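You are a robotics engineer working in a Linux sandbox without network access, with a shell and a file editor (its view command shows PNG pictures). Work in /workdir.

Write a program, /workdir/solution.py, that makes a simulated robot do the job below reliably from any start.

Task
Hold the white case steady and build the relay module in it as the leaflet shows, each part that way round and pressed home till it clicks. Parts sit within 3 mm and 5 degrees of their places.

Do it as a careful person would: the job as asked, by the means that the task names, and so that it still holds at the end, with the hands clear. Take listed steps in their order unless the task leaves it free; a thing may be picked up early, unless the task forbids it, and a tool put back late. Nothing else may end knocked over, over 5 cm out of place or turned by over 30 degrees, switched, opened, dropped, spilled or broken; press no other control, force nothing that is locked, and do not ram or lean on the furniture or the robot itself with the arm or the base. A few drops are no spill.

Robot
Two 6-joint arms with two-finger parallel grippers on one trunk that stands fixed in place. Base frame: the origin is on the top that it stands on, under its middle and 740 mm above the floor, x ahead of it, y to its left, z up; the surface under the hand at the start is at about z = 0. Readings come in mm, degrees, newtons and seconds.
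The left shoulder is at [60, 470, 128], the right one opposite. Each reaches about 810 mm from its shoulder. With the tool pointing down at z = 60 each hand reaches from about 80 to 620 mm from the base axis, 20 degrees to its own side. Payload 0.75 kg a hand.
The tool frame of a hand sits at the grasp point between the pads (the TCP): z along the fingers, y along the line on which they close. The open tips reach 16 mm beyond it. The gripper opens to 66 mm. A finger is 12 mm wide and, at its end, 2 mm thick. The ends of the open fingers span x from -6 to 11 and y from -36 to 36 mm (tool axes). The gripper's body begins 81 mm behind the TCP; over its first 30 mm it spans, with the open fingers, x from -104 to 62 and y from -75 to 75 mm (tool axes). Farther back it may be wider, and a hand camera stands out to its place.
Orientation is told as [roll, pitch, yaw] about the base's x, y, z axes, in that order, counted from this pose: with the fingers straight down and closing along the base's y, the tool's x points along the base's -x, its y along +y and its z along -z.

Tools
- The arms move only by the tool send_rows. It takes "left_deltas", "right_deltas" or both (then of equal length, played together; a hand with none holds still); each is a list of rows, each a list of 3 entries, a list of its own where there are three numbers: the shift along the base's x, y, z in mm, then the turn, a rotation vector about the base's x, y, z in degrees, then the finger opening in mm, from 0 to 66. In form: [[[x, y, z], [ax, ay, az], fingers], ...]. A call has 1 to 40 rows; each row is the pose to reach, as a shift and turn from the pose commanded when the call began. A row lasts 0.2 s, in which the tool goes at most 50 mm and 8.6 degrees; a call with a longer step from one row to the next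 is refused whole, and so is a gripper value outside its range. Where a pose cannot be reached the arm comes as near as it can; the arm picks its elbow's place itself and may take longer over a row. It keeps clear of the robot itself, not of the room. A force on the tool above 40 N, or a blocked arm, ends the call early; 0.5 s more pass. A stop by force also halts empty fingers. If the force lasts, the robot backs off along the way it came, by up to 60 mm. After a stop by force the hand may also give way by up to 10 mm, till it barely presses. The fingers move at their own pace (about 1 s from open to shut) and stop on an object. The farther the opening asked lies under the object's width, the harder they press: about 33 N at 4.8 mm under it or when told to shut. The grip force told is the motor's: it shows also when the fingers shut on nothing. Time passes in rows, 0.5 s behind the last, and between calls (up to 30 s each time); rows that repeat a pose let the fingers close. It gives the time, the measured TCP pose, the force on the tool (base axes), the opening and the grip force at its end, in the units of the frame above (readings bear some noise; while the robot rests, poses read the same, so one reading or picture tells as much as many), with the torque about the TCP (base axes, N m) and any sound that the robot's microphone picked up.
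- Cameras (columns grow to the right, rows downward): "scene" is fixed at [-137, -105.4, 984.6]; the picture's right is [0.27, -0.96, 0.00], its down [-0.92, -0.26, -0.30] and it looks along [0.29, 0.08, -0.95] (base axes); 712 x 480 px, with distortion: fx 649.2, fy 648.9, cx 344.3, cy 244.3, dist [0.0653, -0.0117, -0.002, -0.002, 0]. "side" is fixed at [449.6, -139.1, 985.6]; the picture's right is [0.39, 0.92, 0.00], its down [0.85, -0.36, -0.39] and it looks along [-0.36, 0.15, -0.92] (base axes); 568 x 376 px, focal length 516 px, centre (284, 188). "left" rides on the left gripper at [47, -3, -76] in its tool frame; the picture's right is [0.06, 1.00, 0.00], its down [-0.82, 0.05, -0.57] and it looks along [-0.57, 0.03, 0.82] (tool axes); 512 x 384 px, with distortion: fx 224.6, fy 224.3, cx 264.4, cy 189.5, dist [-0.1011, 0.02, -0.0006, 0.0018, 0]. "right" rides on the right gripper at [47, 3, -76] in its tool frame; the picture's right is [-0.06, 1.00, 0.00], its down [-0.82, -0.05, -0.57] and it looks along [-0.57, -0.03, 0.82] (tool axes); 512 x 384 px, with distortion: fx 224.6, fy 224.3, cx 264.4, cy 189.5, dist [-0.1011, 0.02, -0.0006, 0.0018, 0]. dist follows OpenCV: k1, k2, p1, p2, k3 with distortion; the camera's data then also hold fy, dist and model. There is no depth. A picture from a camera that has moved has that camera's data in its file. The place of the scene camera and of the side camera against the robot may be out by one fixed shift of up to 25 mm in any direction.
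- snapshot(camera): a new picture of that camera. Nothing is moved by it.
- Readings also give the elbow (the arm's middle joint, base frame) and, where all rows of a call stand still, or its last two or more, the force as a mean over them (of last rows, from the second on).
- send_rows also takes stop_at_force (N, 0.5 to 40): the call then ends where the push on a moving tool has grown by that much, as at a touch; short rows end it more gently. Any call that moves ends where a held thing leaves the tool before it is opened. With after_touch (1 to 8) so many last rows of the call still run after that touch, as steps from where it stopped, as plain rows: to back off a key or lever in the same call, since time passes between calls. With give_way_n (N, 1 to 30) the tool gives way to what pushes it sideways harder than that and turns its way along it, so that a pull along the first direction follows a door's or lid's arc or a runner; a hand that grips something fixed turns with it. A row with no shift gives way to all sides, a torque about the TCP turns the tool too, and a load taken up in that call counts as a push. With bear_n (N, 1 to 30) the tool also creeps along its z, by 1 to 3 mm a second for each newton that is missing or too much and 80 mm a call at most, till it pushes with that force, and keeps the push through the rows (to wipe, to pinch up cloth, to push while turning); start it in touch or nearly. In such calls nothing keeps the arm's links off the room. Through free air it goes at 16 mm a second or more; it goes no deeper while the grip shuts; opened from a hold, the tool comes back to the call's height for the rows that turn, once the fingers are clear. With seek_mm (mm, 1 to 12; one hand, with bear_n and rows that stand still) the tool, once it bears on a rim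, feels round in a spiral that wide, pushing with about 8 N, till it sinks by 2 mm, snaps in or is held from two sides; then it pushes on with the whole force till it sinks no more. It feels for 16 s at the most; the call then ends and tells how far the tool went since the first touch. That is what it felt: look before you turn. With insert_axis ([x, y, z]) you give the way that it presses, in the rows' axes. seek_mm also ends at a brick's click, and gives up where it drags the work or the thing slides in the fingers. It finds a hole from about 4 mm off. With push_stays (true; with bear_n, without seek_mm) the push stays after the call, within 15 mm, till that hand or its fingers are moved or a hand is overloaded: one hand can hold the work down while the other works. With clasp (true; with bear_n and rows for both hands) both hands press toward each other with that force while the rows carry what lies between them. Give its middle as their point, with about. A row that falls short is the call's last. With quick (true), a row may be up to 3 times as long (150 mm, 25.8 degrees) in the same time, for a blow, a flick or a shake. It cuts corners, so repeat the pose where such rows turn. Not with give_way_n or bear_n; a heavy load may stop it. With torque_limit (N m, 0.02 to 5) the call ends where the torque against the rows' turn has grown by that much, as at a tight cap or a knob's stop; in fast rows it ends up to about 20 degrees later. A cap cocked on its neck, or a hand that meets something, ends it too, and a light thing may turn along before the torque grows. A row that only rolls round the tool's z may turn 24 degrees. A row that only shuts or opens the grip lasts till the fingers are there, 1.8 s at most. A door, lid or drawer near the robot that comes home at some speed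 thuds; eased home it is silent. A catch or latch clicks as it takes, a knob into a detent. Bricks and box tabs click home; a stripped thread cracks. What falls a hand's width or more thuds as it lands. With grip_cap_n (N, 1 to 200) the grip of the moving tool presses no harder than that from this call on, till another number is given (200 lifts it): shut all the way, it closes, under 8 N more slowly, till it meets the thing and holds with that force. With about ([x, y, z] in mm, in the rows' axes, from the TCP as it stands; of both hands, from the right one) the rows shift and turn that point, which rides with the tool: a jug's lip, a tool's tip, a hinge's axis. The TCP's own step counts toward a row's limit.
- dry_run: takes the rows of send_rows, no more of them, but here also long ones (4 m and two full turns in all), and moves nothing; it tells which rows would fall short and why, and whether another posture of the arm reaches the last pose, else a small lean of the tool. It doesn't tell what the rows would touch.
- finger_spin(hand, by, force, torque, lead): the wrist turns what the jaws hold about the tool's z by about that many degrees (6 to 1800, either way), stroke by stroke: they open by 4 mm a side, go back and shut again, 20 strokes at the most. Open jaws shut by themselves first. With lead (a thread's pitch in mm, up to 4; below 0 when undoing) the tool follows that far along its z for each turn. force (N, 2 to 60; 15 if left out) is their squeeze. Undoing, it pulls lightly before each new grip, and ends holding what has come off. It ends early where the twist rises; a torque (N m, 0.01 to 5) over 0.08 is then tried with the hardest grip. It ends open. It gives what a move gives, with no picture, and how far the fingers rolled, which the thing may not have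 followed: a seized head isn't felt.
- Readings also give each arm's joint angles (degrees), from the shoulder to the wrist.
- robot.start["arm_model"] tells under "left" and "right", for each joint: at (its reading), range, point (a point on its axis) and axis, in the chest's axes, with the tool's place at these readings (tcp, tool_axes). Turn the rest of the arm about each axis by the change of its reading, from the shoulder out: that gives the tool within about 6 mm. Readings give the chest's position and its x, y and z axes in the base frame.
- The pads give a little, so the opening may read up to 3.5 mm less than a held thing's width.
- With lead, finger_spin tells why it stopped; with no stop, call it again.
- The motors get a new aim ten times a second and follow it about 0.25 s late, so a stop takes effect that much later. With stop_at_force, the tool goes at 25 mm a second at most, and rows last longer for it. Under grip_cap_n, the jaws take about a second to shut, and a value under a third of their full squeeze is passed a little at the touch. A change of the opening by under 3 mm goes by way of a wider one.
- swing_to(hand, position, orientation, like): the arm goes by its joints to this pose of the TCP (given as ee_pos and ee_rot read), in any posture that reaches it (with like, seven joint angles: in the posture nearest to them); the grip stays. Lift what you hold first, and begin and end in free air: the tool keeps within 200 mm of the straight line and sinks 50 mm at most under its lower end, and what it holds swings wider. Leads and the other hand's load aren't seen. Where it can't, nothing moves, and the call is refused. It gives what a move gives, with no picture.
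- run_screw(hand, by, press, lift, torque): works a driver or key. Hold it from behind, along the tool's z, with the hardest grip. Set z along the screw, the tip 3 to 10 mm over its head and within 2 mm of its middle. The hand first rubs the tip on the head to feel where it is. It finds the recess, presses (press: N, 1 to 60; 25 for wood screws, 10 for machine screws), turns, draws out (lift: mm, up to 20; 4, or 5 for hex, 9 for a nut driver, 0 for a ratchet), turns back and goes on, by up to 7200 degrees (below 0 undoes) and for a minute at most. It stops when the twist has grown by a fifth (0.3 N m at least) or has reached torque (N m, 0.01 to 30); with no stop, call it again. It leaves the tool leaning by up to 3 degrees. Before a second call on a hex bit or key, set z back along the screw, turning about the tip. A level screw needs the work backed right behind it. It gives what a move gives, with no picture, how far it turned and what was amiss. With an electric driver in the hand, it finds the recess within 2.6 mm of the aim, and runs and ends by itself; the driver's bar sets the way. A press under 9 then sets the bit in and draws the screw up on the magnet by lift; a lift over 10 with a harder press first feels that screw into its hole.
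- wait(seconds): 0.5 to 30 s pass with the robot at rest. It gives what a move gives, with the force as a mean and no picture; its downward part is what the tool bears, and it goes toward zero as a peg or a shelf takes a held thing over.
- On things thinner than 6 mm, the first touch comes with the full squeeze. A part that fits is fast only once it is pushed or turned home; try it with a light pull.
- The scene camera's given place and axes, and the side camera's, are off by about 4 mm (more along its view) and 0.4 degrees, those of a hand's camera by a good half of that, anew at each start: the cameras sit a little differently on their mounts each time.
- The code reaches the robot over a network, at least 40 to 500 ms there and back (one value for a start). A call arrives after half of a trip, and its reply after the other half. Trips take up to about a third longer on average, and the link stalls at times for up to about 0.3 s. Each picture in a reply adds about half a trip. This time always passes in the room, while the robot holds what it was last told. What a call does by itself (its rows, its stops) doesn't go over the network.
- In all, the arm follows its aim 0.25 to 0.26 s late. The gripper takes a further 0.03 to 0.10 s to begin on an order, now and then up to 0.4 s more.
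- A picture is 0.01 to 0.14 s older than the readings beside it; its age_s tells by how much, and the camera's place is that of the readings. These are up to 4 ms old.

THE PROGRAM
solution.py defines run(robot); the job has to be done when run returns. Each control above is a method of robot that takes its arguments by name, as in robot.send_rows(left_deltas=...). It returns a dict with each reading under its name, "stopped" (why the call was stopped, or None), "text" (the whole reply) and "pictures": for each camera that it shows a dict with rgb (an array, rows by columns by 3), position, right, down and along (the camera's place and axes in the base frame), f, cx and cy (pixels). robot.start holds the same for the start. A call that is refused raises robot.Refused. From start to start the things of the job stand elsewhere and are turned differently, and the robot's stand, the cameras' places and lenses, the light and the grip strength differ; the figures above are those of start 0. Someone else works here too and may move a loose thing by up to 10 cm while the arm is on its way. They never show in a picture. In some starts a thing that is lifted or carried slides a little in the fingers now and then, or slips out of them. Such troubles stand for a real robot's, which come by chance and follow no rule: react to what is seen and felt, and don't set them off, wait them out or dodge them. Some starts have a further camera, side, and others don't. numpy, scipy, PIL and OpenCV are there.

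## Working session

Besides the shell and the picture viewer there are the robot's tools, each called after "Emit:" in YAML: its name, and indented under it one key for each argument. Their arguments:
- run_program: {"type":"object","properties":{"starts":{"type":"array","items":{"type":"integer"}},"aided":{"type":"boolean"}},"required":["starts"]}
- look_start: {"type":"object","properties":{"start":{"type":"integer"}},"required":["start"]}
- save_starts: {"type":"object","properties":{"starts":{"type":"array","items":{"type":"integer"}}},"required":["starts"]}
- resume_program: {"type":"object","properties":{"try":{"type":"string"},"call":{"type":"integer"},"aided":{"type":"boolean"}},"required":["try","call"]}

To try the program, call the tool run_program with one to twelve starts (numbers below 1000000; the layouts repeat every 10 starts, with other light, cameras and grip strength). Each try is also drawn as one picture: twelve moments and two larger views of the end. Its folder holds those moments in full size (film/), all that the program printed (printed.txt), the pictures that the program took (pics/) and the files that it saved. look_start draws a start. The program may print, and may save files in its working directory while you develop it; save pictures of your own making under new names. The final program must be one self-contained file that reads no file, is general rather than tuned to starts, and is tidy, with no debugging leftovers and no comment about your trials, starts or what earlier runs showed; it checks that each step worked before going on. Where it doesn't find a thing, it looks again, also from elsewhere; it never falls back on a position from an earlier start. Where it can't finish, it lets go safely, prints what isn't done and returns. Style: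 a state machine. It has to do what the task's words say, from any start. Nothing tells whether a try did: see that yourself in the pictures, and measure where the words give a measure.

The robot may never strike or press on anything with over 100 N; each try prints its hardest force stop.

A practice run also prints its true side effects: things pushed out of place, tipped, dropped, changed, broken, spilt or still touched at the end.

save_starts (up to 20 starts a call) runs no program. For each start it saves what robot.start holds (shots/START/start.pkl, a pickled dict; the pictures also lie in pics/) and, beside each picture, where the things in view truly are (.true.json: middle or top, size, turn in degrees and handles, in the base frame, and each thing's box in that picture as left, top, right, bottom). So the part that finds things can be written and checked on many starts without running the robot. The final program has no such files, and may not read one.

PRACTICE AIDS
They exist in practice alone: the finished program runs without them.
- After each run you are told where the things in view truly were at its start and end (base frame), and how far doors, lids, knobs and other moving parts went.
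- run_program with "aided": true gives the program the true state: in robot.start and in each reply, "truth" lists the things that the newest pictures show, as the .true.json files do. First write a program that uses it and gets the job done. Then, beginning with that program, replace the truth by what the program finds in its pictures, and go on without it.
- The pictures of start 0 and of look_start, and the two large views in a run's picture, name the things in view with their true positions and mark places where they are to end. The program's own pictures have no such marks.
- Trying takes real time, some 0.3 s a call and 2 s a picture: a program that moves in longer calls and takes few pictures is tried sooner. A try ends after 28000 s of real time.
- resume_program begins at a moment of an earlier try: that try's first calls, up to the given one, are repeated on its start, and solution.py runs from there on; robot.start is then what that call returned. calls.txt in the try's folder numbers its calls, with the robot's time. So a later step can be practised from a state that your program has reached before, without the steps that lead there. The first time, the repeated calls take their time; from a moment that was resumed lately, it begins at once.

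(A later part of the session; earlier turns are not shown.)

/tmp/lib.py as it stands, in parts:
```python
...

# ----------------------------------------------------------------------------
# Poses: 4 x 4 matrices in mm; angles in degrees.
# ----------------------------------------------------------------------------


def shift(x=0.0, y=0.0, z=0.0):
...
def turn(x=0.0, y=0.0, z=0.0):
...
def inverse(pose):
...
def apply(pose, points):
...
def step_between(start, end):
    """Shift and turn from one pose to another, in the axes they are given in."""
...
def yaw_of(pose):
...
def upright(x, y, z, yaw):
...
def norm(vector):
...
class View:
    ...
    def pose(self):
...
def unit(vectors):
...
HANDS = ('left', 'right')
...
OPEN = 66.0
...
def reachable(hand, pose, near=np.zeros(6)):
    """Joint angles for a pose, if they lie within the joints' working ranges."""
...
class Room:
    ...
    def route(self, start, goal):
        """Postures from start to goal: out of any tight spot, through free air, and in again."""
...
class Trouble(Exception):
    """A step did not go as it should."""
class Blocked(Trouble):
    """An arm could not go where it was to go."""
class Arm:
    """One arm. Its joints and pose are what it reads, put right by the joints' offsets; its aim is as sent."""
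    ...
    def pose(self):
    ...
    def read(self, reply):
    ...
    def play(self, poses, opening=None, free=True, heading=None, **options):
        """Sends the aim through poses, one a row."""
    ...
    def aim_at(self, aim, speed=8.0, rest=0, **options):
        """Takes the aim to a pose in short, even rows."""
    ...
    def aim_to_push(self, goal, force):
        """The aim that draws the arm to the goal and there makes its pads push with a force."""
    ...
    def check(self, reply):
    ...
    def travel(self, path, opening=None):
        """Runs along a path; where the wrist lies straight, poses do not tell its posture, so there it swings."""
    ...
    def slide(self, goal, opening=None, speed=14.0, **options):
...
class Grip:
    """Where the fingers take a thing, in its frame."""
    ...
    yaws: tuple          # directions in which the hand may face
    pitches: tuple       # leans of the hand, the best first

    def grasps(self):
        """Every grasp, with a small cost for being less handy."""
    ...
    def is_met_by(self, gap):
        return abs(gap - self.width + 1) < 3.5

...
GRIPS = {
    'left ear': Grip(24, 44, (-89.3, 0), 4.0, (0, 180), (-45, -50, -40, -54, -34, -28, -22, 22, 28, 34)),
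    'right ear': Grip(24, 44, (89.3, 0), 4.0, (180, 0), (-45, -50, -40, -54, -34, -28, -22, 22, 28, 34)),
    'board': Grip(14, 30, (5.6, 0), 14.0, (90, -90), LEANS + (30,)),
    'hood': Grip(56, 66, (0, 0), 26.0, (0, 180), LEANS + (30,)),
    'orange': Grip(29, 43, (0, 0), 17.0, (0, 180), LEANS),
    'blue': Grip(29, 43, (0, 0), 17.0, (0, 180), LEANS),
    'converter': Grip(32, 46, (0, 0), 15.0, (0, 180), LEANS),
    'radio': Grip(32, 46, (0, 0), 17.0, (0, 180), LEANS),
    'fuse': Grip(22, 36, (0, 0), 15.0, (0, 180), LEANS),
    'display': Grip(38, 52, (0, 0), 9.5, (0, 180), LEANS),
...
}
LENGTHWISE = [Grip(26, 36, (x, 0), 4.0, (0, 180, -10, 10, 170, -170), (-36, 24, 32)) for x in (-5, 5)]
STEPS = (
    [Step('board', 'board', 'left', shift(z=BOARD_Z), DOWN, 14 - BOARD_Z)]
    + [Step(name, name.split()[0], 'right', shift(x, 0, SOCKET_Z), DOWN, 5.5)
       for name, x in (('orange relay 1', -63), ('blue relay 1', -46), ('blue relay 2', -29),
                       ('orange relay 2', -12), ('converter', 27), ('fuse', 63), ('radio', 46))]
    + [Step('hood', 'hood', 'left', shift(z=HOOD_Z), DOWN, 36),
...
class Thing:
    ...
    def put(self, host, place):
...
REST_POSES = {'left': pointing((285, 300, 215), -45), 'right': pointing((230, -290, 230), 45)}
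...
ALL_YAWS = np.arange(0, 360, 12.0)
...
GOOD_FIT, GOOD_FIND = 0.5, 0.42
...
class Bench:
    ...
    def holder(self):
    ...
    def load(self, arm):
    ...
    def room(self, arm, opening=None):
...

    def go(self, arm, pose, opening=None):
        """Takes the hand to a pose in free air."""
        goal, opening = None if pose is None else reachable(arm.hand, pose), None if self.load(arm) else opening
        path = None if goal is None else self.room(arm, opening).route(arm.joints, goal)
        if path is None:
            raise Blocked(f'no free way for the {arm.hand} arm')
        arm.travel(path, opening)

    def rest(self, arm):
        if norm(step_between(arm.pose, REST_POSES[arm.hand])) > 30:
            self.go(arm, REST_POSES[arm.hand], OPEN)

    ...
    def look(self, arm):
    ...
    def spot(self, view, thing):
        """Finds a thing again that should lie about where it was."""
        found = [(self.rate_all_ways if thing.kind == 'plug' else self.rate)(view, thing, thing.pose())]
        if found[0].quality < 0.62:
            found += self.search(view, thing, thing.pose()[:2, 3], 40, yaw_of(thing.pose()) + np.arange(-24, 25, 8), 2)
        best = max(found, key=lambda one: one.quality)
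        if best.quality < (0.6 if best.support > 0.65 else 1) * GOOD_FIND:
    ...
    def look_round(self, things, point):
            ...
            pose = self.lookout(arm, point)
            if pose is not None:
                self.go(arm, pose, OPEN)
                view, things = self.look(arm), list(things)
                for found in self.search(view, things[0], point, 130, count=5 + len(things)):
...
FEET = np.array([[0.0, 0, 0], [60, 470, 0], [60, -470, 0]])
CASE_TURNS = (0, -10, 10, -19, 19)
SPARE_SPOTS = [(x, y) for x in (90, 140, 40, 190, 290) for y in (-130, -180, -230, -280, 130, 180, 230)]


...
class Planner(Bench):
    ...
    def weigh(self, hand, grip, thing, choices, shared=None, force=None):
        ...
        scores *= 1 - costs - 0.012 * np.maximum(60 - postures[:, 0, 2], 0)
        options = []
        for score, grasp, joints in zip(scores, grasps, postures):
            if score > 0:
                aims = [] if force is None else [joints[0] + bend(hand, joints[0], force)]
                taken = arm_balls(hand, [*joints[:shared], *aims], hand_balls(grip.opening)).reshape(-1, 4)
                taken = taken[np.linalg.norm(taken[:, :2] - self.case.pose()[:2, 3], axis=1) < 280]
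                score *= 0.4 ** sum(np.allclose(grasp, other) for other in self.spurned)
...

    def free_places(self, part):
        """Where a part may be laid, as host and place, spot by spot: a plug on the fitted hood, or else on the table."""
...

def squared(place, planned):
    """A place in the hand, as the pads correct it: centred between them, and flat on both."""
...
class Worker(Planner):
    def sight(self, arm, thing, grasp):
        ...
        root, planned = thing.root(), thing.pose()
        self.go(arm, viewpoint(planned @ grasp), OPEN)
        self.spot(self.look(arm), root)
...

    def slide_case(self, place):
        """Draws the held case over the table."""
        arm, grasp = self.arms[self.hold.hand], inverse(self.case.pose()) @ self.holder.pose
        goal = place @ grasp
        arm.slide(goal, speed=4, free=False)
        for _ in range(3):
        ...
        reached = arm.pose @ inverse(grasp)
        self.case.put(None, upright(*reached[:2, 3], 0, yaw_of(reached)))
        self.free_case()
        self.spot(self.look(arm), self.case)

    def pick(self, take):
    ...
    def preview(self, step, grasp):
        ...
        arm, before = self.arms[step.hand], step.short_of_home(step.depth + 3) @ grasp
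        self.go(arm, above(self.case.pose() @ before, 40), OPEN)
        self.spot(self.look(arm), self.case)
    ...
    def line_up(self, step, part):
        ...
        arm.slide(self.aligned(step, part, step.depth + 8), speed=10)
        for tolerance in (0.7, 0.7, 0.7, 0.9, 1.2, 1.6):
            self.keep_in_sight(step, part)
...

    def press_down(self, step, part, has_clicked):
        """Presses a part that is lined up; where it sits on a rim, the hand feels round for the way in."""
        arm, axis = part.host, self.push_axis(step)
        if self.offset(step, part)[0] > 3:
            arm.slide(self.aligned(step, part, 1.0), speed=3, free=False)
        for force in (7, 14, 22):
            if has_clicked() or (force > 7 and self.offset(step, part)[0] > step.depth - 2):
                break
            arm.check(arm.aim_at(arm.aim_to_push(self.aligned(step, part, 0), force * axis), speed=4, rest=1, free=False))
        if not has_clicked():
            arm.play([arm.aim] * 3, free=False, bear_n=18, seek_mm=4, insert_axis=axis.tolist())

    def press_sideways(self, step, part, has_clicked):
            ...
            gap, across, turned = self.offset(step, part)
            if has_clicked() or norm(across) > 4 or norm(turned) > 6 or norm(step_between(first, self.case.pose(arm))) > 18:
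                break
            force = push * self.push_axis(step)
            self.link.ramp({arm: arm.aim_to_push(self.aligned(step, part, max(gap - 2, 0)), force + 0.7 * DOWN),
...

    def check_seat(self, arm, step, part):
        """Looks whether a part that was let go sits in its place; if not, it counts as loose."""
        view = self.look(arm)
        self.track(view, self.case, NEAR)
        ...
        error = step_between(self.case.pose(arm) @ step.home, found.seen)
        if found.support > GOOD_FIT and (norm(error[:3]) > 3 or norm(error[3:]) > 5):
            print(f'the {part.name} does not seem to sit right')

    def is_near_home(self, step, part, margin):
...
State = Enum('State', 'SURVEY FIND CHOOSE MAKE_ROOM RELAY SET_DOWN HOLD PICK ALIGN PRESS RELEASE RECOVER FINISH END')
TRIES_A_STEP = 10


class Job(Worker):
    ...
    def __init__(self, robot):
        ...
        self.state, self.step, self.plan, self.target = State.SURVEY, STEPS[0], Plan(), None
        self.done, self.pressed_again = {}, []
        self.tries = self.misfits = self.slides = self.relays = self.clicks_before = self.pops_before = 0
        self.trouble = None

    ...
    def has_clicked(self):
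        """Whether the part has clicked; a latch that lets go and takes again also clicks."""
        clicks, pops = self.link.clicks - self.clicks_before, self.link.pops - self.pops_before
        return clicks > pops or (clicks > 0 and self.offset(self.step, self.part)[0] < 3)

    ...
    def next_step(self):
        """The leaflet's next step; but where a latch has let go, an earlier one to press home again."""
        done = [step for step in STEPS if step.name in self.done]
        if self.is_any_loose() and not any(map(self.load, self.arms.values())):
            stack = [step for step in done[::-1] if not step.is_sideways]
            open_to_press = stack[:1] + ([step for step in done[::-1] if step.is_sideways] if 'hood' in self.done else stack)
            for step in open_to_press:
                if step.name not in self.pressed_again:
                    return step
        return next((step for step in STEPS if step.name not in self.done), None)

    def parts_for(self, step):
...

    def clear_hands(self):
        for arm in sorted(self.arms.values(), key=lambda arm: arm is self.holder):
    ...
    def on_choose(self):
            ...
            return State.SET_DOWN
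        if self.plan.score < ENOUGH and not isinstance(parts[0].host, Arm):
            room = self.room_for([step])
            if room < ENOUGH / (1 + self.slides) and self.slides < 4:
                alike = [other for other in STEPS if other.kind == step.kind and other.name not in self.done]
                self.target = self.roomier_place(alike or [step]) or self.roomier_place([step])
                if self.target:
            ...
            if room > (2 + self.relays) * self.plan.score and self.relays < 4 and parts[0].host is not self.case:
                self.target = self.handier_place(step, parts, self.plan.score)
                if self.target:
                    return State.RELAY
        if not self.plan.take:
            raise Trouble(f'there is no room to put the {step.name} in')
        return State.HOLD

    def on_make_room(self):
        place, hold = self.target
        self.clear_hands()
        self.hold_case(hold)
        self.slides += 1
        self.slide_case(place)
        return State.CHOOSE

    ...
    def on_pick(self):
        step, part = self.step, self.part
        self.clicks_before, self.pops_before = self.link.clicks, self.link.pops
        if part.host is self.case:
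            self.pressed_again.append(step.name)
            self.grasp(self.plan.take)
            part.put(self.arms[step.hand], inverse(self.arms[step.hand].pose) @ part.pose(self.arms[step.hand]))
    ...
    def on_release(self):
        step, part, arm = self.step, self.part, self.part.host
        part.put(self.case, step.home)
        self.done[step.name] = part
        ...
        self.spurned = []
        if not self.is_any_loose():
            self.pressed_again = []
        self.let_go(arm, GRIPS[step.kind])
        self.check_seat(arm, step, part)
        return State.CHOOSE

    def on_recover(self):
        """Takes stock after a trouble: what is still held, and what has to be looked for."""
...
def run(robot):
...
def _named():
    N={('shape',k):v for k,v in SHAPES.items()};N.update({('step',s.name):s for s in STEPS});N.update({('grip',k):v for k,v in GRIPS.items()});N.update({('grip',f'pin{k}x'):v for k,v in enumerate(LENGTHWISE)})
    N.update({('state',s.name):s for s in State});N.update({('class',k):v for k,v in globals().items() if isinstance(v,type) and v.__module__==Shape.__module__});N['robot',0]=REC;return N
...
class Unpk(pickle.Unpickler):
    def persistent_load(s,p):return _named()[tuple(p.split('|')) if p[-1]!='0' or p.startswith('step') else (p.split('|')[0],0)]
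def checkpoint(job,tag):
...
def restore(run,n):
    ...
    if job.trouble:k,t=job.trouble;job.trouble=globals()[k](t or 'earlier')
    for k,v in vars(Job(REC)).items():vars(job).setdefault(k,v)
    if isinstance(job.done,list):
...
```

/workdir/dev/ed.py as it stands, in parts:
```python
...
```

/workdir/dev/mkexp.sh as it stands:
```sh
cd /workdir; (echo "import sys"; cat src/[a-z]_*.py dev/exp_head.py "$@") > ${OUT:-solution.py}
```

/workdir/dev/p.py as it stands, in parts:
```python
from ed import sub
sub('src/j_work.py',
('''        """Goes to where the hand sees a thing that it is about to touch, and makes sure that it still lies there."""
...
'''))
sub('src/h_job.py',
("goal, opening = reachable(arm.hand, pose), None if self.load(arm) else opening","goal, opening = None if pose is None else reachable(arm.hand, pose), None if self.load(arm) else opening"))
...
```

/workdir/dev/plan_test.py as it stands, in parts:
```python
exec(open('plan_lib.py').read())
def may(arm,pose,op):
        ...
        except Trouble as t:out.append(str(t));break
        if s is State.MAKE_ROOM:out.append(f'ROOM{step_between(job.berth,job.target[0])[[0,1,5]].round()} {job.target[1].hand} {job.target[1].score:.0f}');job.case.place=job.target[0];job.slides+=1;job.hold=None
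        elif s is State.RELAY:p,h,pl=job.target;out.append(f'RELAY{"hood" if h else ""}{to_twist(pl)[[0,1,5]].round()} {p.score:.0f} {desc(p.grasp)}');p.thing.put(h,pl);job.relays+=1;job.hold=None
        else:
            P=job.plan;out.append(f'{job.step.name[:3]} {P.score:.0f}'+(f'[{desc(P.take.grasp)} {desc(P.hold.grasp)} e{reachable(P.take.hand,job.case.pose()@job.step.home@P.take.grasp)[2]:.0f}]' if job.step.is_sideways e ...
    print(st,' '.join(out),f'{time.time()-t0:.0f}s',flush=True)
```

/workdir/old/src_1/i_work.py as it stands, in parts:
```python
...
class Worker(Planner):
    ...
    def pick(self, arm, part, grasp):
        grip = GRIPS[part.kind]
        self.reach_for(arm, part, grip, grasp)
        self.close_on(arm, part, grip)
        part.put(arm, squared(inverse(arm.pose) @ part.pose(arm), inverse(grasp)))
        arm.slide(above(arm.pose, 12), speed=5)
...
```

```bash
cd /workdir/dev; cat > q.py <<'E'
from ed import sub
sub('src/g_things.py',
("""    pitches: tuple       # leans of the hand, the best first
""","""    pitches: tuple       # leans of the hand, the best first
    slack: float = 3.5   # by how much the width may be off
"""),
("abs(gap - self.width + 1) < 3.5","abs(gap - self.width + 1) < self.slack"),
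("Grip(29, 43, (0, 0), 17.0,","Grip(29, 43, (0, 0), 14.0,"),
("Grip(32, 46, (0, 0), 15.0,","Grip(32, 46, (0, 0), 13.0,"),
("Grip(32, 46, (0, 0), 17.0,","Grip(32, 46, (0, 0), 14.0,"),
("Grip(22, 36, (0, 0), 15.0,","Grip(22, 36, (0, 0), 13.0,"),
("LENGTHWISE = [Grip(26, 36, (x, 0), 4.0, (0, 180, -10, 10, 170, -170), (-36, 24, 32)) for x in (-5, 5)]\n",""),
)
sub('src/i_plan.py',
("""        options = []
        for hand, grip in itertools.product(HANDS, [GRIPS[part.kind]] + LENGTHWISE * (part.kind == 'plug')):
            choices = [(grasp, cost + 0.4 * (grip in LENGTHWISE), way_in(part.pose() @ grasp)) for grasp, cost in grip.grasps()]
            options += self.weigh(hand, grip, part, choices)
        return self.allowed(options)[:6]
""","""        grip = GRIPS[part.kind]
        choices = [(grasp, cost, way_in(part.pose() @ grasp)) for grasp, cost in grip.grasps()]
        return self.allowed([option for hand in HANDS for option in self.weigh(hand, grip, part, choices)])[:6]
"""),
("""    def free_places(self, part):""",'''    def way_clear(self, plug):
        """A place to draw a plug to that is hemmed in, and a hold to pinch it by.

        The pinch takes what lies farthest from the robot's nearest foot, or else the plug's two ends.
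        """
        here = plug.pose()
        outward = unit(min(here[:3, 3] - FEET, key=norm)) @ here[:3, :3]
        facing = np.degrees(np.arctan2(outward[1], outward[0]))
        grips = [Grip(24, 46, out * outward[:2], 1.5, (facing, facing + 180), PINCH_LEANS, 12) for out in (3, 6, 9, 12)]
        grips.append(Grip(26, 38, (0, 0), 1.5, (0, 180), PINCH_LEANS, 12))
        for length, angle in itertools.product((65, 45, 25), (0, -40, 40, -80, 80)):
            place, holds = here @ shift(*apply(turn(z=angle), length * outward)), []
            with supposing(plug, place):
                is_free = self.is_clear(plug, length / 3)
            for hand, grip in itertools.product(HANDS, grips * bool(is_free)):
                choices = [(grasp, cost + 0.05 * norm(grip.middle), way_in(here @ grasp) + way_in(place @ grasp))
                           for grasp, cost in grip.grasps()]
                holds += self.weigh(hand, grip, plug, choices)
            if holds := self.allowed(holds):
                return place, holds[0]
        return None

    def free_places(self, part):'''),
("CASE_TURNS = (0, -10, 10, -19, 19)\n","CASE_TURNS = (0, -10, 10, -19, 19)\nPINCH_LEANS = (-24, -36, 24, 32, 0)\n"),
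)
sub('src/j_work.py',
('''    def slide_case(self, place):
        """Draws the held case over the table."""
        arm, grasp = self.arms[self.hold.hand], inverse(self.case.pose()) @ self.holder.pose
        goal = place @ grasp
''','''    def draw(self, hold, place):
        """Draws a thing over the table, and lets go of it."""
        arm, thing = self.arms[hold.hand], hold.thing
        self.grasp(hold)
        grasp = inverse(thing.pose()) @ arm.pose
        goal = place @ grasp
'''),
("""        self.case.put(None, upright(*reached[:2, 3], 0, yaw_of(reached)))
        self.free_case()
        self.spot(self.look(arm), self.case)
""","""        thing.put(None, upright(*reached[:2, 3], 0, yaw_of(reached)))
        self.let_go(arm, hold.grip)
        self.spot(self.look(arm), thing)
"""),
("for tolerance in (0.7, 0.7, 0.7, 0.9, 1.2, 1.6):","for tolerance in (0.7, 0.7, 0.7, 0.9, 0.9, 1.2, 1.2, 1.6):"),
('''    def press_down(self, step, part, has_clicked):
        """Presses a part that is lined up; where it sits on a rim, the hand feels round for the way in."""
        arm, axis = part.host, self.push_axis(step)
        if self.offset(step, part)[0] > 3:
            arm.slide(self.aligned(step, part, 1.0), speed=3, free=False)
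        for force in (7, 14, 22):
            if has_clicked() or (force > 7 and self.offset(step, part)[0] > step.depth - 2):
                break
            arm.check(arm.aim_at(arm.aim_to_push(self.aligned(step, part, 0), force * axis), speed=4, rest=1, free=False))
        if not has_clicked():
            arm.play([arm.aim] * 3, free=False, bear_n=18, seek_mm=4, insert_axis=axis.tolist())
''','''    def press_down(self, step, part, has_clicked):
        """Presses a part that is lined up; where it sits on a rim, the hand feels round for the way in."""
        arm, axis, is_out = part.host, self.push_axis(step), self.offset(step, part)[0] > 3
        if is_out:
            arm.slide(self.aligned(step, part, 1.0), speed=3, free=False)
        for push in DOWN_PUSHES:
            if has_clicked() or (push > DOWN_PUSHES[0] and self.offset(step, part)[0] > step.depth - 2):
                break
            arm.check(arm.aim_at(arm.aim_to_push(self.aligned(step, part, 0), push * axis), speed=4, rest=1, free=False))
        if is_out and not has_clicked():
            arm.play([arm.aim] * 3, free=False, bear_n=SEEK_PUSH, seek_mm=4, insert_axis=axis.tolist())
'''),
("""            if has_clicked() or norm(across) > 4 or norm(turned) > 6 or norm(step_between(first, self.case.pose(arm))) > 18:
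                break
""","""            is_off = norm(across) > 4 or norm(turned) > 6 or (gap > 5.5 and abs(across[2] + 0.3) > 2.5)
            if has_clicked() or is_off or norm(step_between(first, self.case.pose(arm))) > 18:
                break
"""),
('''    def check_seat(self, arm, step, part):
        """Looks whether a part that was let go sits in its place; if not, it counts as loose."""
''','''    def looks_seated(self, arm, step, part):
        """Looks whether a part that was let go sits in its place."""
'''),
("""        if found.support > GOOD_FIT and (norm(error[:3]) > 3 or norm(error[3:]) > 5):
            print(f'the {part.name} does not seem to sit right')
""","""        return found.support < GOOD_FIT or (norm(error[:3]) < 3 and norm(error[3:]) < 5)
"""),
("""def squared(place, planned):""","""DOWN_PUSHES, SEEK_PUSH = (6, 10, 14), 16


def squared(place, planned):"""),
("# ----------------------------------------------------------------------------\n\n\nDOWN_PUSHES","# ----------------------------------------------------------------------------\n\nDOWN_PUSHES"),
)
sub('src/h_job.py',
('''    def go(self, arm, pose, opening=None):
        """Takes the hand to a pose in free air."""
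        goal, opening = None if pose is None else reachable(arm.hand, pose), None if self.load(arm) else opening
        path = None if goal is None else self.room(arm, opening).route(arm.joints, goal)
        if path is None:
            raise Blocked(f'no free way for the {arm.hand} arm')
        arm.travel(path, opening)
''','''    def try_to_go(self, arm, pose):
        """Takes the hand to a pose in free air, if there is a free way; an empty hand opens."""
        goal, opening = reachable(arm.hand, pose), None if self.load(arm) else OPEN
        path = None if goal is None else self.room(arm, opening).route(arm.joints, goal)
        if path is not None:
            arm.travel(path, opening)
        return path is not None

    def go(self, arm, pose):
        if not self.try_to_go(arm, pose):
            raise Blocked(f'no free way for the {arm.hand} arm')
'''),
("self.go(arm, REST_POSES[arm.hand], OPEN)","self.go(arm, REST_POSES[arm.hand])"),
("""            if pose is not None:
                self.go(arm, pose, OPEN)
""","""            if pose is not None and self.try_to_go(arm, pose):
"""),
("""        found = [(self.rate_all_ways if thing.kind == 'plug' else self.rate)(view, thing, thing.pose())]
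        if found[0].quality < 0.62:
            found += self.search(view, thing, thing.pose()[:2, 3], 40, yaw_of(thing.pose()) + np.arange(-24, 25, 8), 2)
""","""        pose, is_plug = thing.pose(), thing.kind == 'plug'
        found = [(self.rate_all_ways if is_plug else self.rate)(view, thing, pose)]
        if found[0].quality < 0.62:
            found += self.search(view, thing, pose[:2, 3], 40, ALL_YAWS if is_plug else yaw_of(pose) + np.arange(-24, 25, 8), 2)
"""),
)
sub('src/j_work.py',("viewpoint(planned @ grasp), OPEN)","viewpoint(planned @ grasp))"),("@ before, 40), OPEN)","@ before, 40))"))
sub('src/k_job.py',
("""        self.done, self.pressed_again = {}, []
        self.tries = self.misfits = self.slides = self.relays = self.clicks_before = self.pops_before = 0
""","""        self.done, self.pops_before = {}, {}
        self.tries = self.misfits = self.slides = self.relays = self.repeats = self.clicks_before = 0
"""),
("self.link.pops - self.pops_before\n","self.link.pops - self.pops_before[self.step.name]\n"),
('''        """The leaflet's next step; but where a latch has let go, an earlier one to press home again."""
        done = [step for step in STEPS if step.name in self.done]
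        if self.is_any_loose() and not any(map(self.load, self.arms.values())):
            stack = [step for step in done[::-1] if not step.is_sideways]
            open_to_press = stack[:1] + ([step for step in done[::-1] if step.is_sideways] if 'hood' in self.done else stack)
            for step in open_to_press:
                if step.name not in self.pressed_again:
                    return step
        return next((step for step in STEPS if step.name not in self.done), None)
''','''        """The leaflet's next step; but first any part within reach that may have come loose since it was pressed."""
        done, pops = STEPS[:len(self.done)], self.link.pops if self.is_any_loose() else 0
        within_reach = list(itertools.dropwhile(lambda step: step.kind != 'hood', done)) or done[::-1]
        doubtful = [step for step in within_reach if self.pops_before[step.name] < pops]
        if doubtful and self.repeats < REPEATS and not any(map(self.load, self.arms.values())):
            return doubtful[0]
        return next(iter(STEPS[len(done):]), None)
'''),
("TRIES_A_STEP = 10\n","TRIES_A_STEP = 10\nREPEATS = 10\n"),
("""                self.target = self.handier_place(step, parts, self.plan.score)
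                if self.target:
                    return State.RELAY
        if not self.plan.take:
            raise Trouble(f'there is no room to put the {step.name} in')
        return State.HOLD
""","""                self.target = self.handier_place(step, parts, self.plan.score)
                if self.target:
                    return State.RELAY
                if step.kind == 'plug' and self.plan.score < ENOUGH / 3 and self.slides < 6:
                    self.target = next(filter(None, map(self.way_clear, parts)), None)
                    if self.target:
                        return State.MAKE_ROOM
        if self.plan.take:
            return State.HOLD
        if step.name in self.done:
            self.pops_before[step.name] = self.link.pops
        raise Trouble(f'there is no room to put the {step.name} in')
"""),
("""        self.hold_case(hold)
        self.slides += 1
        self.slide_case(place)
""","""        self.slides += 1
        self.draw(hold, place)
"""),
("""        self.clicks_before, self.pops_before = self.link.clicks, self.link.pops
        if part.host is self.case:
            self.pressed_again.append(step.name)
""","""        self.clicks_before, self.pops_before[step.name] = self.link.clicks, self.link.pops
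        self.repeats += step.name in self.done
        if part.host is self.case:
"""),
("""        step, part, arm = self.step, self.part, self.part.host
""","""        step, part, arm, is_new = self.step, self.part, self.part.host, self.step.name not in self.done
"""),
("""        if not self.is_any_loose():
            self.pressed_again = []
        self.let_go(arm, GRIPS[step.kind])
        self.check_seat(arm, step, part)
""","""        self.let_go(arm, GRIPS[step.kind])
        if not self.looks_seated(arm, step, part) and is_new:
            print(f'the {part.name} does not seem to sit right')
            self.pops_before[step.name] = -1
"""),
)
sub('dev/exp_head.py',(";N.update({('grip',f'pin{k}x'):v for k,v in enumerate(LENGTHWISE)})",""),
("def persistent_load(s,p):return _named()[","def persistent_load(s,p):return GRIPS['plug'] if 'pin' in p else _named()["),
("    for k,v in vars(Job(REC)).items()","    if not isinstance(job.pops_before,dict):job.pops_before={n:0 for n in job.done}\n    for k,v in vars(Job(REC)).items()"))
E
python q.py; grep -n "OPEN)" ../src/[h-k]*.py; sed -i 's/job.case.place=job.target\[0\]/job.target[1].thing.place=job.target[0]/; s/job.link.clicks+=1;/job.link.clicks+=1;job.pops_before[job.step.name]=0;/; s/ROOM{step_between(job.berth,job.target\[0\])/ROOM{job.target[1].thing.name[:4]} {desc(job.target[1].grasp)} {np.round(job.target[1].grip.middle)} {step_between(job.berth if job.target[1].thing is job.case else job.target[1].thing.place,job.target[0])/' plan_test.py; cd ..; OUT=/tmp/lib.py sh dev/mkexp.sh; cd dev; timeout 550 python plan_test.py "[3,0,7]"
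```

```text
../src/h_job.py:117:        room, best = self.room(arm, None if self.load(arm) else OPEN), (-np.inf, None)
../src/j_work.py:193:            arm.grip(min(arm.gap + 14, OPEN))
3 ROOMcase y0p-45 [-89.   0.] [  0.   0. -10.] left 16 boa 12H ora 13H blu 14 blu 14 ora 14 con 15 fus 15 rad 15 hoo 12H dis 16H fro 9[y90p-30 y0p-50 e40]H RELAYhood[-22.   0.   0.] 13 y90p8 fro 12[y90p-12 y180p-54 e92]H RELAYhood[-22.   0.  30.] 16 y90p-0 bac 8[y-90p-0 y180p-54 e65]H ROOMplug y-21p24 [ 8. -3.] [34. 56.  0.] right 8 bac 14[y90p-18 y0p-50 e58]H 2s
0 boa 12H ora 13H blu 13 blu 14 ora 16 con 16 fus 16 rad 16 hoo 15H dis 16H ROOMcase y180p-40 [89.  0.] [  9. -16. -10.] right 16 fro 8[y90p-6 y0p-54 e73]H RELAYhood[-22.   0.   0.] 16 y90p-0 fro 9[y90p-24 y180p-45 e70]H RELAYhood[-22.   0.   0.] 16 y90p-0 bac 7[y90p-12 y180p-45 e75]H ROOMplug y0p24 [0 0] [-38.  53.   0.] right 15 bac 6[y-90p-0 y0p-54 e48]H 7s
7 ROOMcase y180p-45 [-89.   0.] [  0.   0. -10.] left 16 boa 14H ora 13H blu 14 blu 14 ora 14 con 15 fus 15 rad 15 hoo 15H dis 16H ROOMcase y180p-50 [89.  0.] [  0. -33. -10.] right 16 fro 5[y90p-24 y0p-45 e42]H RELAYhood[-22.   0.   0.] 2 y90p16 fro 13[y90p-6 y180p-54 e90]H RELAYhood[-22.   0.   0.] 16 y90p-0 bac 7[y90p-18 y180p-50 e44]H bac 14[y90p-18 y0p-50 e63]H 6s
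```

```bash
cd /workdir/dev; cat > q.py <<'E'
from ed import sub
import re
p='/workdir/src/k_job.py';s=open(p).read()
a=s.index("        if self.plan.score < ENOUGH and not isinstance(parts[0].host, Arm):");b=s.index("        if self.plan.take:\n")
s=s[:a]+"""        if self.plan.score < ENOUGH and not isinstance(parts[0].host, Arm):
            remedy, self.target = self.remedy(step, parts, self.plan.score)
            if self.target:
                return remedy
"""+s[b:]
s=s.replace("    def clear_hands(self):",'''    def remedy(self, step, parts, score):
        """A state that would make a tight step roomier, and its target; that is None where nothing would help."""
        room = self.room_for([step])
        if room < ENOUGH / (1 + self.slides) and self.slides < 4:
            alike = [other for other in STEPS if other.kind == step.kind and other.name not in self.done]
            if slide := self.roomier_place(alike or [step]) or self.roomier_place([step]):
                return State.MAKE_ROOM, slide
        if room <= (2 + self.relays) * score or parts[0].host is self.case:
            return None, None
        relay = self.handier_place(step, parts, score) if self.relays < 4 else None
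        score, parts = (relay[0].score, [relay[0].thing]) if relay else (score, parts)
        if step.kind == 'plug' and score < ENOUGH / 2 and self.slides < 6:
            for slide in filter(None, (self.way_clear(plug) for plug in parts if plug.host is None)):
                if slide[1].score > 2 * score:
                    return State.MAKE_ROOM, slide
        return State.RELAY, relay

    def clear_hands(self):''')
open(p,'w').write(s)
E
python q.py; cd ..; OUT=/tmp/lib.py sh dev/mkexp.sh; cd dev; timeout 550 python plan_test.py "range(10)"
```

```text
0 boa 12H ora 13H blu 13 blu 14 ora 16 con 16 fus 16 rad 16 hoo 15H dis 16H ROOMcase y180p-40 [89.  0.] [  9. -16. -10.] right 16 fro 8[y90p-6 y0p-54 e73]H RELAYhood[-22.   0.   0.] 16 y90p-0 fro 9[y90p-24 y180p-45 e70]H RELAYhood[-22.   0.   0.] 16 y90p-0 bac 7[y90p-12 y180p-45 e75]H ROOMplug y0p24 [0 0] [-38.  53.   0.] right 15 bac 6[y-90p-0 y0p-54 e48]H 7s
1 boa 9H ora 13H blu 13 blu 13 ora 10 con 14 fus 15 rad 15 hoo 11H dis 16H ROOMcase y0p-50 [-89.   0.] [ 68.   0. -10.] left 16 fro 6[y90p-24 y0p-54 e55]H RELAYhood[-22.   0.   0.] 16 y90p-0 fro 7[y90p-6 y180p-54 e85]H RELAYhood[-22.   0.   0.] 16 y90p-0 bac 9[y-90p-0 y180p-54 e67]H bac 11[y-90p-0 y0p-54 e59]H 5s
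2 boa 13H ora 13H blu 14 blu 14 ora 14 con 15 fus 15 rad 15 hoo 15H dis 16H fro 13[y90p-6 y0p-54 e81]H ROOMcase y180p-40 [89.  0.] [  0. -33. -19.] right 16 RELAYhood[-22.   0. 180.] 16 y90p-0 fro 9[y-90p24 y180p-45 e56]H RELAYhood[-22.   0.   0.] 16 y90p-0 bac 14[y90p-18 y180p-45 e60]H bac 9[y-90p-0 y0p-54 e63]H 7s
3 ROOMcase y0p-45 [-89.   0.] [  0.   0. -10.] left 16 boa 12H ora 13H blu 14 blu 14 ora 14 con 15 fus 15 rad 15 hoo 12H dis 16H fro 9[y90p-30 y0p-50 e40]H RELAYhood[-22.   0.   0.] 13 y90p8 fro 12[y90p-12 y180p-54 e92]H RELAYhood[-22.   0.  30.] 16 y90p-0 bac 8[y-90p-0 y180p-54 e65]H ROOMplug y-21p24 [ 8. -3.] [34. 56.  0.] right 8 bac 14[y90p-18 y0p-50 e58]H 2s
4 boa 15H ora 13H blu 14 blu 14 ora 14 con 15 fus 15 rad 15 hoo 15H dis 16H ROOMcase y180p-45 [89.  0.] [ 29. -16. -19.] right 16 fro 11[y90p-6 y0p-54 e77]H RELAYhood[-22.   0. 180.] 16 y90p-0 fro 10[y-90p24 y180p-45 e66]H RELAYhood[-22.   0.   0.] 16 y90p-0 bac 15[y90p-18 y180p-45 e67]H ROOMplug y180p-36 [0 0] [-10. -64.   0.] right 16 bac 7[y-90p-0 y0p-54 e53]H 7s
5 boa 13H ora 13H blu 14 blu 14 ora 14 con 15 fus 15 rad 15 hoo 15H dis 16H ROOMcase y0p-40 [-89.   0.] [33.  0.  0.] left 16 RELAYhood[-22.   0.  30.] 16 y90p-0 fro 6[y-90p24 y0p-45 e48]H ROOMcase y0p-40 [-89.   0.] [29. 16.  0.] left 16 RELAYhood[-22.   0.  60.] 16 y-90p-0 fro 9[y90p-6 y180p-54 e92]H RELAYhood[-22.   0.  60.] 16 y-90p-0 bac 7[y90p-24 y180p-54 e52]H bac 9[y90p-18 y0p-45 e56]H 11s
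6 boa 13H ora 11H blu 11 blu 11 ora 7H con 10 fus 10 rad 10 hoo 15H dis 16H fro 13[y90p-6 y0p-54 e73]H RELAYhood[-22.   0. 180.] 15 y-90p-12 fro 9[y90p-24 y180p-45 e68]H RELAYhood[-22.   0.   0.] 16 y-90p-0 bac 15[y90p-18 y180p-45 e79]H ROOMcase y180p-45 [89.  0.] [  0. -33. -10.] right 16 bac 8[y-90p-0 y0p-54 e59]H 3s
7 ROOMcase y180p-45 [-89.   0.] [  0.   0. -10.] left 16 boa 14H ora 13H blu 14 blu 14 ora 14 con 15 fus 15 rad 15 hoo 15H dis 16H ROOMcase y180p-50 [89.  0.] [  0. -33. -10.] right 16 fro 5[y90p-24 y0p-45 e42]H ROOMplug y180p-24 [0 0] [ 18. -62.   0.] right 8 RELAYhood[-22.   0.   0.] 16 y90p-0 fro 13[y90p-6 y180p-54 e90]H RELAYhood[-22.   0.   0.] 16 y90p-0 bac 7[y90p-18 y180p-50 e44]H bac 14[y90p-18 y0p-50 e63]H 6s
8 boa 13H ora 12H blu 13 blu 13 ora 5H con 8 fus 8 rad 8 hoo 13H dis 16H fro 8[y90p-6 y0p-54 e75]H ROOMcase y180p-45 [89.  0.] [16. -9. 10.] right 16 RELAYhood[-22.   0.   0.] 16 y90p-0 fro 11[y-90p24 y180p-45 e60]H RELAYhood[-22.   0.   0.] 16 y90p-0 bac 11[y90p-18 y180p-45 e53]H bac 9[y-90p-0 y0p-54 e64]H 3s
9 boa 13H ora 12H blu 13 blu 14 ora 10 con 15 fus 15 rad 15 hoo 16H dis 16H ROOMcase y180p-50 [89.  0.] [16. -9. 10.] right 13 RELAYhood[-22.   0.  30.] 16 y90p-0 fro 7[y-90p24 y0p-50 e42]H RELAYhood[-22.   0.   0.] 16 y90p-0 fro 12[y90p-6 y180p-54 e90]H RELAYhood[-22.   0.   0.] 16 y90p-0 bac 8[y90p-18 y180p-50 e49]H bac 14[y90p-18 y0p-50 e62]H 5s
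```

```bash
cd /workdir/dev; cat > q.py <<'E'
exec(open('plan_lib.py').read())
Arm.may_reach=lambda *a:True
for st in (1,6,8,9):
  for z in (17,15.5,14):
    job=mk(st);GRIPS['orange'].tips_z=z
    for s in STEPS[:4]:job.things[s.name].put(job.case,s.home)
    step=STEPS[4];t=job.takes(step,job.things[step.name]);P=job.best_plan(step,[job.things[step.name]])
    print(st,z,[(desc(o.grasp),round(o.score,1)) for o in t[:6]],round(P.score,1),desc(P.take.grasp),desc(P.hold.grasp),round(P.hold.score,1))
E
timeout 200 python q.py
```

```text
1 17 [('y180p-0', np.float64(16.0)), ('y180p-6', np.float64(15.5)), ('y180p-12', np.float64(15.0)), ('y180p-18', np.float64(14.6)), ('y180p8', np.float64(11.8)), ('y180p-24', np.float64(10.8))] 13.8 y180p-12 y180p28 14.7
1 15.5 [('y180p-0', np.float64(16.0)), ('y180p-6', np.float64(15.5)), ('y180p-12', np.float64(15.0)), ('y180p8', np.float64(11.8)), ('y180p-18', np.float64(9.4)), ('y180p16', np.float64(5.5))] 13.8 y180p-12 y180p28 14.7
1 14 [('y180p-0', np.float64(16.0)), ('y180p-6', np.float64(15.5)), ('y180p8', np.float64(11.8)), ('y180p-12', np.float64(10.5)), ('y180p16', np.float64(5.4)), ('y180p-18', np.float64(4.0))] 9.7 y180p-12 y180p28 14.7
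6 17 [('y0p-0', np.float64(16.0)), ('y180p-0', np.float64(16.0)), ('y180p-6', np.float64(15.5)), ('y0p-6', np.float64(15.4)), ('y180p-12', np.float64(15.0)), ('y180p-18', np.float64(14.6))] 11.8 y180p-18 y180p22 12.9
6 15.5 [('y0p-0', np.float64(16.0)), ('y180p-0', np.float64(16.0)), ('y180p-6', np.float64(15.5)), ('y0p-6', np.float64(15.4)), ('y180p-12', np.float64(15.0)), ('y0p-12', np.float64(13.3))] 9.4 y180p-12 y180p28 10.0
6 14 [('y0p-0', np.float64(16.0)), ('y180p-0', np.float64(16.0)), ('y180p-6', np.float64(15.5)), ('y0p-6', np.float64(15.4)), ('y0p-12', np.float64(13.3)), ('y180p8', np.float64(10.8))] 6.6 y180p-12 y180p28 10.0
8 17 [('y180p-0', np.float64(16.0)), ('y180p-6', np.float64(15.5)), ('y180p-12', np.float64(15.0)), ('y180p-18', np.float64(14.6)), ('y180p8', np.float64(11.8)), ('y180p-24', np.float64(10.8))] 13.5 y180p-18 y180p22 14.9
8 15.5 [('y180p-0', np.float64(16.0)), ('y180p-6', np.float64(15.5)), ('y180p-12', np.float64(15.0)), ('y180p8', np.float64(11.8)), ('y180p-18', np.float64(9.4)), ('y0p8', np.float64(8.2))] 8.7 y180p-18 y180p22 14.9
8 14 [('y180p-0', np.float64(16.0)), ('y180p-6', np.float64(15.5)), ('y180p8', np.float64(11.8)), ('y180p-12', np.float64(10.5)), ('y0p-0', np.float64(6.3)), ('y180p16', np.float64(6.2))] 5.3 y180p-12 y180p28 8.1
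9 17 [('y0p-0', np.float64(16.0)), ('y180p-0', np.float64(16.0)), ('y180p-6', np.float64(15.5)), ('y0p-6', np.float64(15.4)), ('y180p-12', np.float64(15.0)), ('y180p-18', np.float64(14.6))] 16.0 y0p-0 y0p-45 16.0
9 15.5 [('y0p-0', np.float64(16.0)), ('y180p-0', np.float64(16.0)), ('y180p-6', np.float64(15.5)), ('y0p-6', np.float64(15.5)), ('y180p-12', np.float64(15.0)), ('y0p-12', np.float64(13.1))] 16.0 y0p-0 y0p-45 16.0
9 14 [('y0p-0', np.float64(16.0)), ('y180p-0', np.float64(16.0)), ('y180p-6', np.float64(15.5)), ('y0p-6', np.float64(15.5)), ('y0p-12', np.float64(13.1)), ('y180p8', np.float64(10.7))] 16.0 y0p-0 y0p-45 16.0
```

```bash
cd /workdir; sed -i "s/'orange': Grip(29, 43, (0, 0), 14.0/'orange': Grip(29, 43, (0, 0), 16.5/" src/g_things.py; grep -n "Grip(" src/g_things.py; sed -n '725,728p' runs/040_start53/calls.txt | cut -c1-150; sed -n '359,361p' runs/040_start58/calls.txt | cut -c1-150
cat > dev/e23.py <<'E'
def main(r):
    global STOP
    t=r.start['t']
    if t<1:return Job(r).run()
    x=r.start['left_ee_pos']
    print('resume',t)
    if t>T_SPLIT:job=restore('040_start53',727)
    else:
        job=restore('040_start58',360);STOP=lambda j:j.state is State.HOLD and j.step.kind=='plug'
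    job.run();print(job.link.clicks,job.link.pops)
E
cd dev; timeout 500 python search_test.py 2>&1 | tail -25
```

```text
60:    'left ear': Grip(24, 44, (-89.3, 0), 4.0, (0, 180), (-45, -50, -40, -54, -34, -28, -22, 22, 28, 34)),
61:    'right ear': Grip(24, 44, (89.3, 0), 4.0, (180, 0), (-45, -50, -40, -54, -34, -28, -22, 22, 28, 34)),
62:    'board': Grip(14, 30, (5.6, 0), 14.0, (90, -90), LEANS + (30,)),
63:    'hood': Grip(56, 66, (0, 0), 26.0, (0, 180), LEANS + (30,)),
64:    'orange': Grip(29, 43, (0, 0), 16.5, (0, 180), LEANS),
65:    'blue': Grip(29, 43, (0, 0), 14.0, (0, 180), LEANS),
66:    'converter': Grip(32, 46, (0, 0), 13.0, (0, 180), LEANS),
67:    'radio': Grip(32, 46, (0, 0), 14.0, (0, 180), LEANS),
68:    'fuse': Grip(22, 36, (0, 0), 13.0, (0, 180), LEANS),
69:    'display': Grip(38, 52, (0, 0), 9.5, (0, 180), LEANS),
70:    'plug': Grip(22, 36, (0, -5), 4.0, (90, -90), LEANS),
725 1072.1 s send_rows
726 1074.3 s send_rows
727 1074.5 s snapshot
728 1076.6 s wait
359 492.2 s send_rows
360 492.3 s snapshot
361 493.7 s send_rows
```

```bash
cd /workdir/dev; cat search_test.py; sed -i 's/T_SPLIT/800/' e23.py; cd ..; sh dev/mkexp.sh dev/e23.py; python -c "import ast;ast.parse(open('solution.py').read())"
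```

```text
import pickle,glob,json,time,sys
exec(open('/tmp/lib.py').read())
from mont import mont
def all_truth(st):
    T={}
    for f in glob.glob(f'/workdir/shots/{st}/pics/*.true.json')+glob.glob(f'/workdir/shots/{(st+10)%20}/pics/*.true.json'):
        for t in json.load(open(f))['things']:
            if not any(u['name']==t['name'] and norm(np.subtract(u['centre'],t['centre']))<8 for u in T.values()):T[len(T)]=t
    return list(T.values())
class R:pass
def job_of(st):
    r=R();r.start=pickle.load(open(f'/workdir/shots/{st}/start.pkl','rb'));job=Job(r);from_truth(job,all_truth(st));return r,job
if __name__=='__main__':
  for st in map(int,sys.argv[1:]):
    r,job=job_of(st)
    for cam in('scene','side'):
        if cam not in r.start['pictures']:continue
        v=View(r.start['pictures'][cam]);t0=time.time();C=Colours(v,(),np.concatenate([POST_BALLS,BASE_BALLS]+[arm_balls(h,a.joints,hand_balls(66)) for h,a in job.arms.items()]));out=[]
        for k in('case','board','hood','tray','leaflet'):
            th=job.things[k];P=th.pose();G=job.group(th)
            c=candidates(C,G,shift(z=REST_HEIGHT.get(k,0)),(150,0) if k!='leaflet' else (450,0),(220,380) if k!='leaflet' else (170,220),np.arange(0,360,12.) if k!='leaflet' else np.arange(-132,-47,6.),3)
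            e=[step_between(P,p) for s,p in c]
            out.append(f"{k[:4]} "+(f"{c[0][0]:.2f}/{c[1][0]:.2f} {e[0][0]:.0f},{e[0][1]:.0f},{e[0][5]:.0f}" if c else '-'))
        print(st,cam,' | '.join(out),f'{time.time()-t0:.1f}s',flush=True)
```

Emit:
resume_program:
  try: "040_start58"
  call: 360

```text
start 58: the program ran to its end; ended at 549 s after 54 calls; force stops 0; side effects: rm case is still touched; picture: runs/041_start58/film.png
truly, at the start (base frame, mm): white module case middle [174.0, -5.0, 7.0], turned -90.0 degrees; green relay board middle [61.0, 297.0, 28.0], turned -71.0 degrees; orange relay middle [262.0, -177.0, 21.0], turned -87.0 degrees; blue relay middle [268.0, -272.0, 21.0], turned -87.0 degrees; blue relay middle [265.0, -224.0, 21.0], turned -87.0 degrees; orange relay middle [271.0, -320.0, 21.0], turned -87.0 degrees; silver converter module middle [204.0, -220.0, 20.0], turned -87.0 degrees; red radio module middle [202.0, -176.0, 22.0], turned -87.0 degrees; yellow fuse middle [207.0, -258.0, 19.0], turned -87.0 degrees; grey module hood middle [193.0, 270.0, 24.0], turned -103.0 degrees; black display middle [210.0, -318.0, 15.0], turned -87.0 degrees; green terminal plug middle [-9.0, -127.0, 7.0], turned -65.0 degrees; green terminal plug middle [79.0, -178.0, 7.0], turned -126.0 degrees; green terminal plug middle [18.0, -224.0, 7.0], turned 79.0 degrees; green terminal plug middle [4.0, -292.0, 7.0], turned 78.0 degrees; leaflet middle [486.0, 7.0, 133.0], turned -79.0 degrees
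truly, at the end (base frame, mm): white module case middle [176.0, 1.0, 7.0], turned -90.0 degrees; green relay board middle [176.0, 1.0, 24.0], turned -90.0 degrees; orange relay middle [176.0, 64.0, 28.0], turned -90.0 degrees; blue relay middle [176.0, 30.0, 28.0], turned -90.0 degrees; blue relay middle [176.0, 47.0, 28.0], turned -90.0 degrees; orange relay middle [177.0, 13.0, 28.0], turned -90.0 degrees; silver converter module middle [177.0, -27.0, 28.0], turned -90.0 degrees; red radio module middle [176.0, -45.0, 30.0], turned -90.0 degrees; yellow fuse middle [176.0, -62.0, 27.0], turned -90.0 degrees; grey module hood middle [176.0, 1.0, 35.0], turned -90.0 degrees; black display middle [177.0, -35.0, 62.0], turned -90.0 degrees; green terminal plug middle [-9.0, -127.0, 7.0], turned -65.0 degrees; green terminal plug middle [79.0, -178.0, 7.0], turned -126.0 degrees; green terminal plug middle [18.0, -224.0, 7.0], turned 79.0 degrees; green terminal plug middle [4.0, -292.0, 7.0], turned 78.0 degrees; parts holder middle [239.0, -252.0, 6.0], turned -88.0 degrees
resume 492.3
Not done: front left plug, front right plug, back right plug, back left plug
12 2
real 108s cpu 5s
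```

```bash
cd /workdir; cut -c1-200 runs/041_start58/trace.txt | grep -v 'every row' | head -50
```

```text
resume 492.3
CK 360 (0) PICK display 0s
   rate 2 right case q 0.81 sup 0.90 at [169.  -2.  -1.] -90 tilt 0.5
   see 4 case sup 0.87 n 650 [-0.1 -0.1  0.1 -0.2  0.1  0. ] tilt 0.6 z -1.0
   see 4 display sup 0.96 n 127 [ 0.4 -0.   1.  -0.  -0.1  0.1] tilt 0.6 z 50.9
CK 367 (7) PRESS display 19s
  offset 7 -0.3 [ 0.4 -0.   0. ] [-0.  -0.1  0.1] F [-2.2 -8.1 -0.3] case [168.5  -1.7  -1. ] -90.2 [-0.1 -0.8  3.6]
  offset 8 -0.4 [ 0.3 -0.   0. ] [-0.  -0.1  0.1] F [-0.6 -7.7  6.8] case [168.5  -1.7  -1. ] -90.2 [-0.3 -1.   4. ]
  offset 9 -0.5 [ 0.3 -0.   0. ] [-0.  -0.1  0.1] F [ 0.2  1.8 13.1] case [168.5  -1.7  -1. ] -90.2 [ 0.4 -1.1  3.9]
CK 370 (10) RELEASE display 28s
   see 14 case sup 0.90 n 657 [0.1 0.1 0.1 0.2 0.1 0. ] tilt 0.4 z -0.8
   see 14 display sup 0.98 n 122 [-0.2  0.1 -0.3  0.  -0.2  0.1] tilt 0.5 z 50.9
CK 374 (14) CHOOSE display 39s
  plan 15 take 15 hood y0p-18 hold 16 y180p-45 x (89.3, 0)
CK 374 (14) HOLD hood 39s
   rate 23 right case q 0.83 sup 0.90 at [170.  -1.  -0.] -91 tilt 0.6
   see 25 case sup 0.80 n 149 [-0.1  0.7  0.5  0.4  0.2 -0.3] tilt 0.7 z -0.5
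CK 389 (29) PICK hood 68s
   rate 31 left case q 0.76 sup 0.89 at [170.  -2.   0.] -90 tilt 0.2
   see 33 case sup 0.89 n 345 [ 0.1 -0.4  0.  -0.1 -0.1 -0. ] tilt 0.3 z 0.0
   see 33 hood sup 0.90 n 149 [ 0.1 -0.   0.3 -0.  -0.   0.1] tilt 0.4 z 10.0
  ! 36 ['heard: snap']
CK 396 (36) PRESS hood 92s
  offset 36 -0.2 [ 0.1 -0.   0. ] [-0.  -0.   0.1] F [ 1.1 -1.5  8.3] case [169.   -2.1   0. ] -90.1 [ 1.1 -1.1 -0.1]
CK 396 (36) RELEASE hood 92s
   see 40 case sup 0.91 n 367 [-0.3  0.7 -0.2 -0.  -0.2  0.1] tilt 0.5 z -0.1
   see 40 hood sup 0.97 n 137 [0.  0.  0.  0.  0.2 0.1] tilt 0.3 z 10.0
CK 400 (40) CHOOSE hood 101s
  ! 41 ['right hand would fall short: row 1 (row 1: joint 4 at its end (1 is at the shoulder); short by 13.0 mm and 6.0 degrees; another posture of the arm reaches the last pose)']
  ! 42 ['right hand would fall short: row 1 (row 1: joint 4 at its end (1 is at the shoulder); short by 161.0 mm and 63.0 degrees; another posture of the arm reaches the last pose)']
  ! 45 ["right hand would fall short: row 1 (row 1: the arm can't take that pose from this posture; short by 161.0 mm and 70.0 degrees; another posture of the arm reaches the last pose)"]
  ! 47 ["right hand would fall short: row 1 (row 1: the arm would meet the robot's body; short by 8.0 mm and 3.0 degrees; no clear posture reaches the last pose from here; it does with the tool turned
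  ! 49 ['right hand would fall short: row 1 (row 1: joint 4 at its end (1 is at the shoulder); short by 219.0 mm and 83.0 degrees; another posture of the arm reaches the last pose)']
  ! 50 ['right hand would fall short: row 1 (row 1: joint 4 at its end (1 is at the shoulder); short by 226.0 mm and 82.0 degrees; another posture of the arm reaches the last pose)']
  ! 51 ["right hand would fall short: row 1 (row 1: the arm would meet the robot's body; short by 18.0 mm and 6.0 degrees; no clear posture reaches the last pose from here; it does with the tool turne
  ! 52 ["right hand would fall short: row 1 (row 1: the arm would meet the robot's body; short by 4.0 mm and 1.0 degrees; no clear posture reaches the last pose from here; it does with the tool turned
  plan 6 take 12 plug 1 y90p-6 hold 13 y0p-54 x (-89.3, 0)
CK 414 (54) HOLD front left plug 108s
Not done: front left plug, front right plug, back right plug, back left plug
12 2
real 108s cpu 5s
```

Emit:
resume_program:
  try: "040_start53"
  call: 727

```text
start 53: the program ran to its end; ended at 1206 s after 102 calls; force stops 0; side effects: none; picture: runs/042_start53/film.png
truly, at the start (base frame, mm): white module case middle [194.0, 22.0, 7.0], turned -101.0 degrees; green relay board middle [45.0, 249.0, 28.0], turned -95.0 degrees; orange relay middle [246.0, -148.0, 21.0], turned -68.0 degrees; blue relay middle [282.0, -238.0, 21.0], turned -68.0 degrees; blue relay middle [264.0, -193.0, 21.0], turned -68.0 degrees; orange relay middle [300.0, -282.0, 21.0], turned -68.0 degrees; silver converter module middle [205.0, -208.0, 20.0], turned -68.0 degrees; red radio module middle [189.0, -167.0, 22.0], turned -68.0 degrees; yellow fuse middle [220.0, -243.0, 19.0], turned -68.0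 degrees; grey module hood middle [197.0, 290.0, 24.0], turned -122.0 degrees; black display middle [242.0, -299.0, 15.0], turned -68.0 degrees; green terminal plug middle [96.0, -48.0, 7.0], turned -71.0 degrees; green terminal plug middle [64.0, -191.0, 7.0], turned -108.0 degrees; green terminal plug middle [26.0, -252.0, 7.0], turned 74.0 degrees; green terminal plug middle [122.0, -367.0, 7.0], turned 80.0 degrees; leaflet middle [491.0, 94.0, 133.0], turned -93.0 degrees
truly, at the end (base frame, mm): white module case middle [192.0, 59.0, 7.0], turned -108.0 degrees; green relay board middle [192.0, 59.0, 24.0], turned -108.0 degrees; orange relay middle [212.0, 118.0, 28.0], turned -108.0 degrees; blue relay middle [201.0, 86.0, 28.0], turned -107.0 degrees; blue relay middle [206.0, 102.0, 28.0], turned -108.0 degrees; orange relay middle [196.0, 70.0, 28.0], turned -108.0 degrees; silver converter module middle [184.0, 33.0, 27.0], turned -108.0 degrees; red radio module middle [178.0, 15.0, 30.0], turned -108.0 degrees; yellow fuse middle [173.0, -1.0, 26.0], turned -108.0 degrees; grey module hood middle [192.0, 59.0, 34.0], turned -108.0 degrees; black display middle [181.0, 24.0, 61.0], turned -109.0 degrees; green terminal plug middle [136.0, 40.0, 22.0], turned -108.0 degrees; green terminal plug middle [158.0, 108.0, 22.0], turned -108.0 degrees; green terminal plug middle [226.0, 9.0, 22.0], turned 72.0 degrees; green terminal plug middle [249.0, 78.0, 22.0], turned 73.0 degrees; parts holder middle [249.0, -228.0, 6.0], turned -69.0 degrees
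resume 1074.5
The module is built.
16 2
real 187s cpu 5s
```

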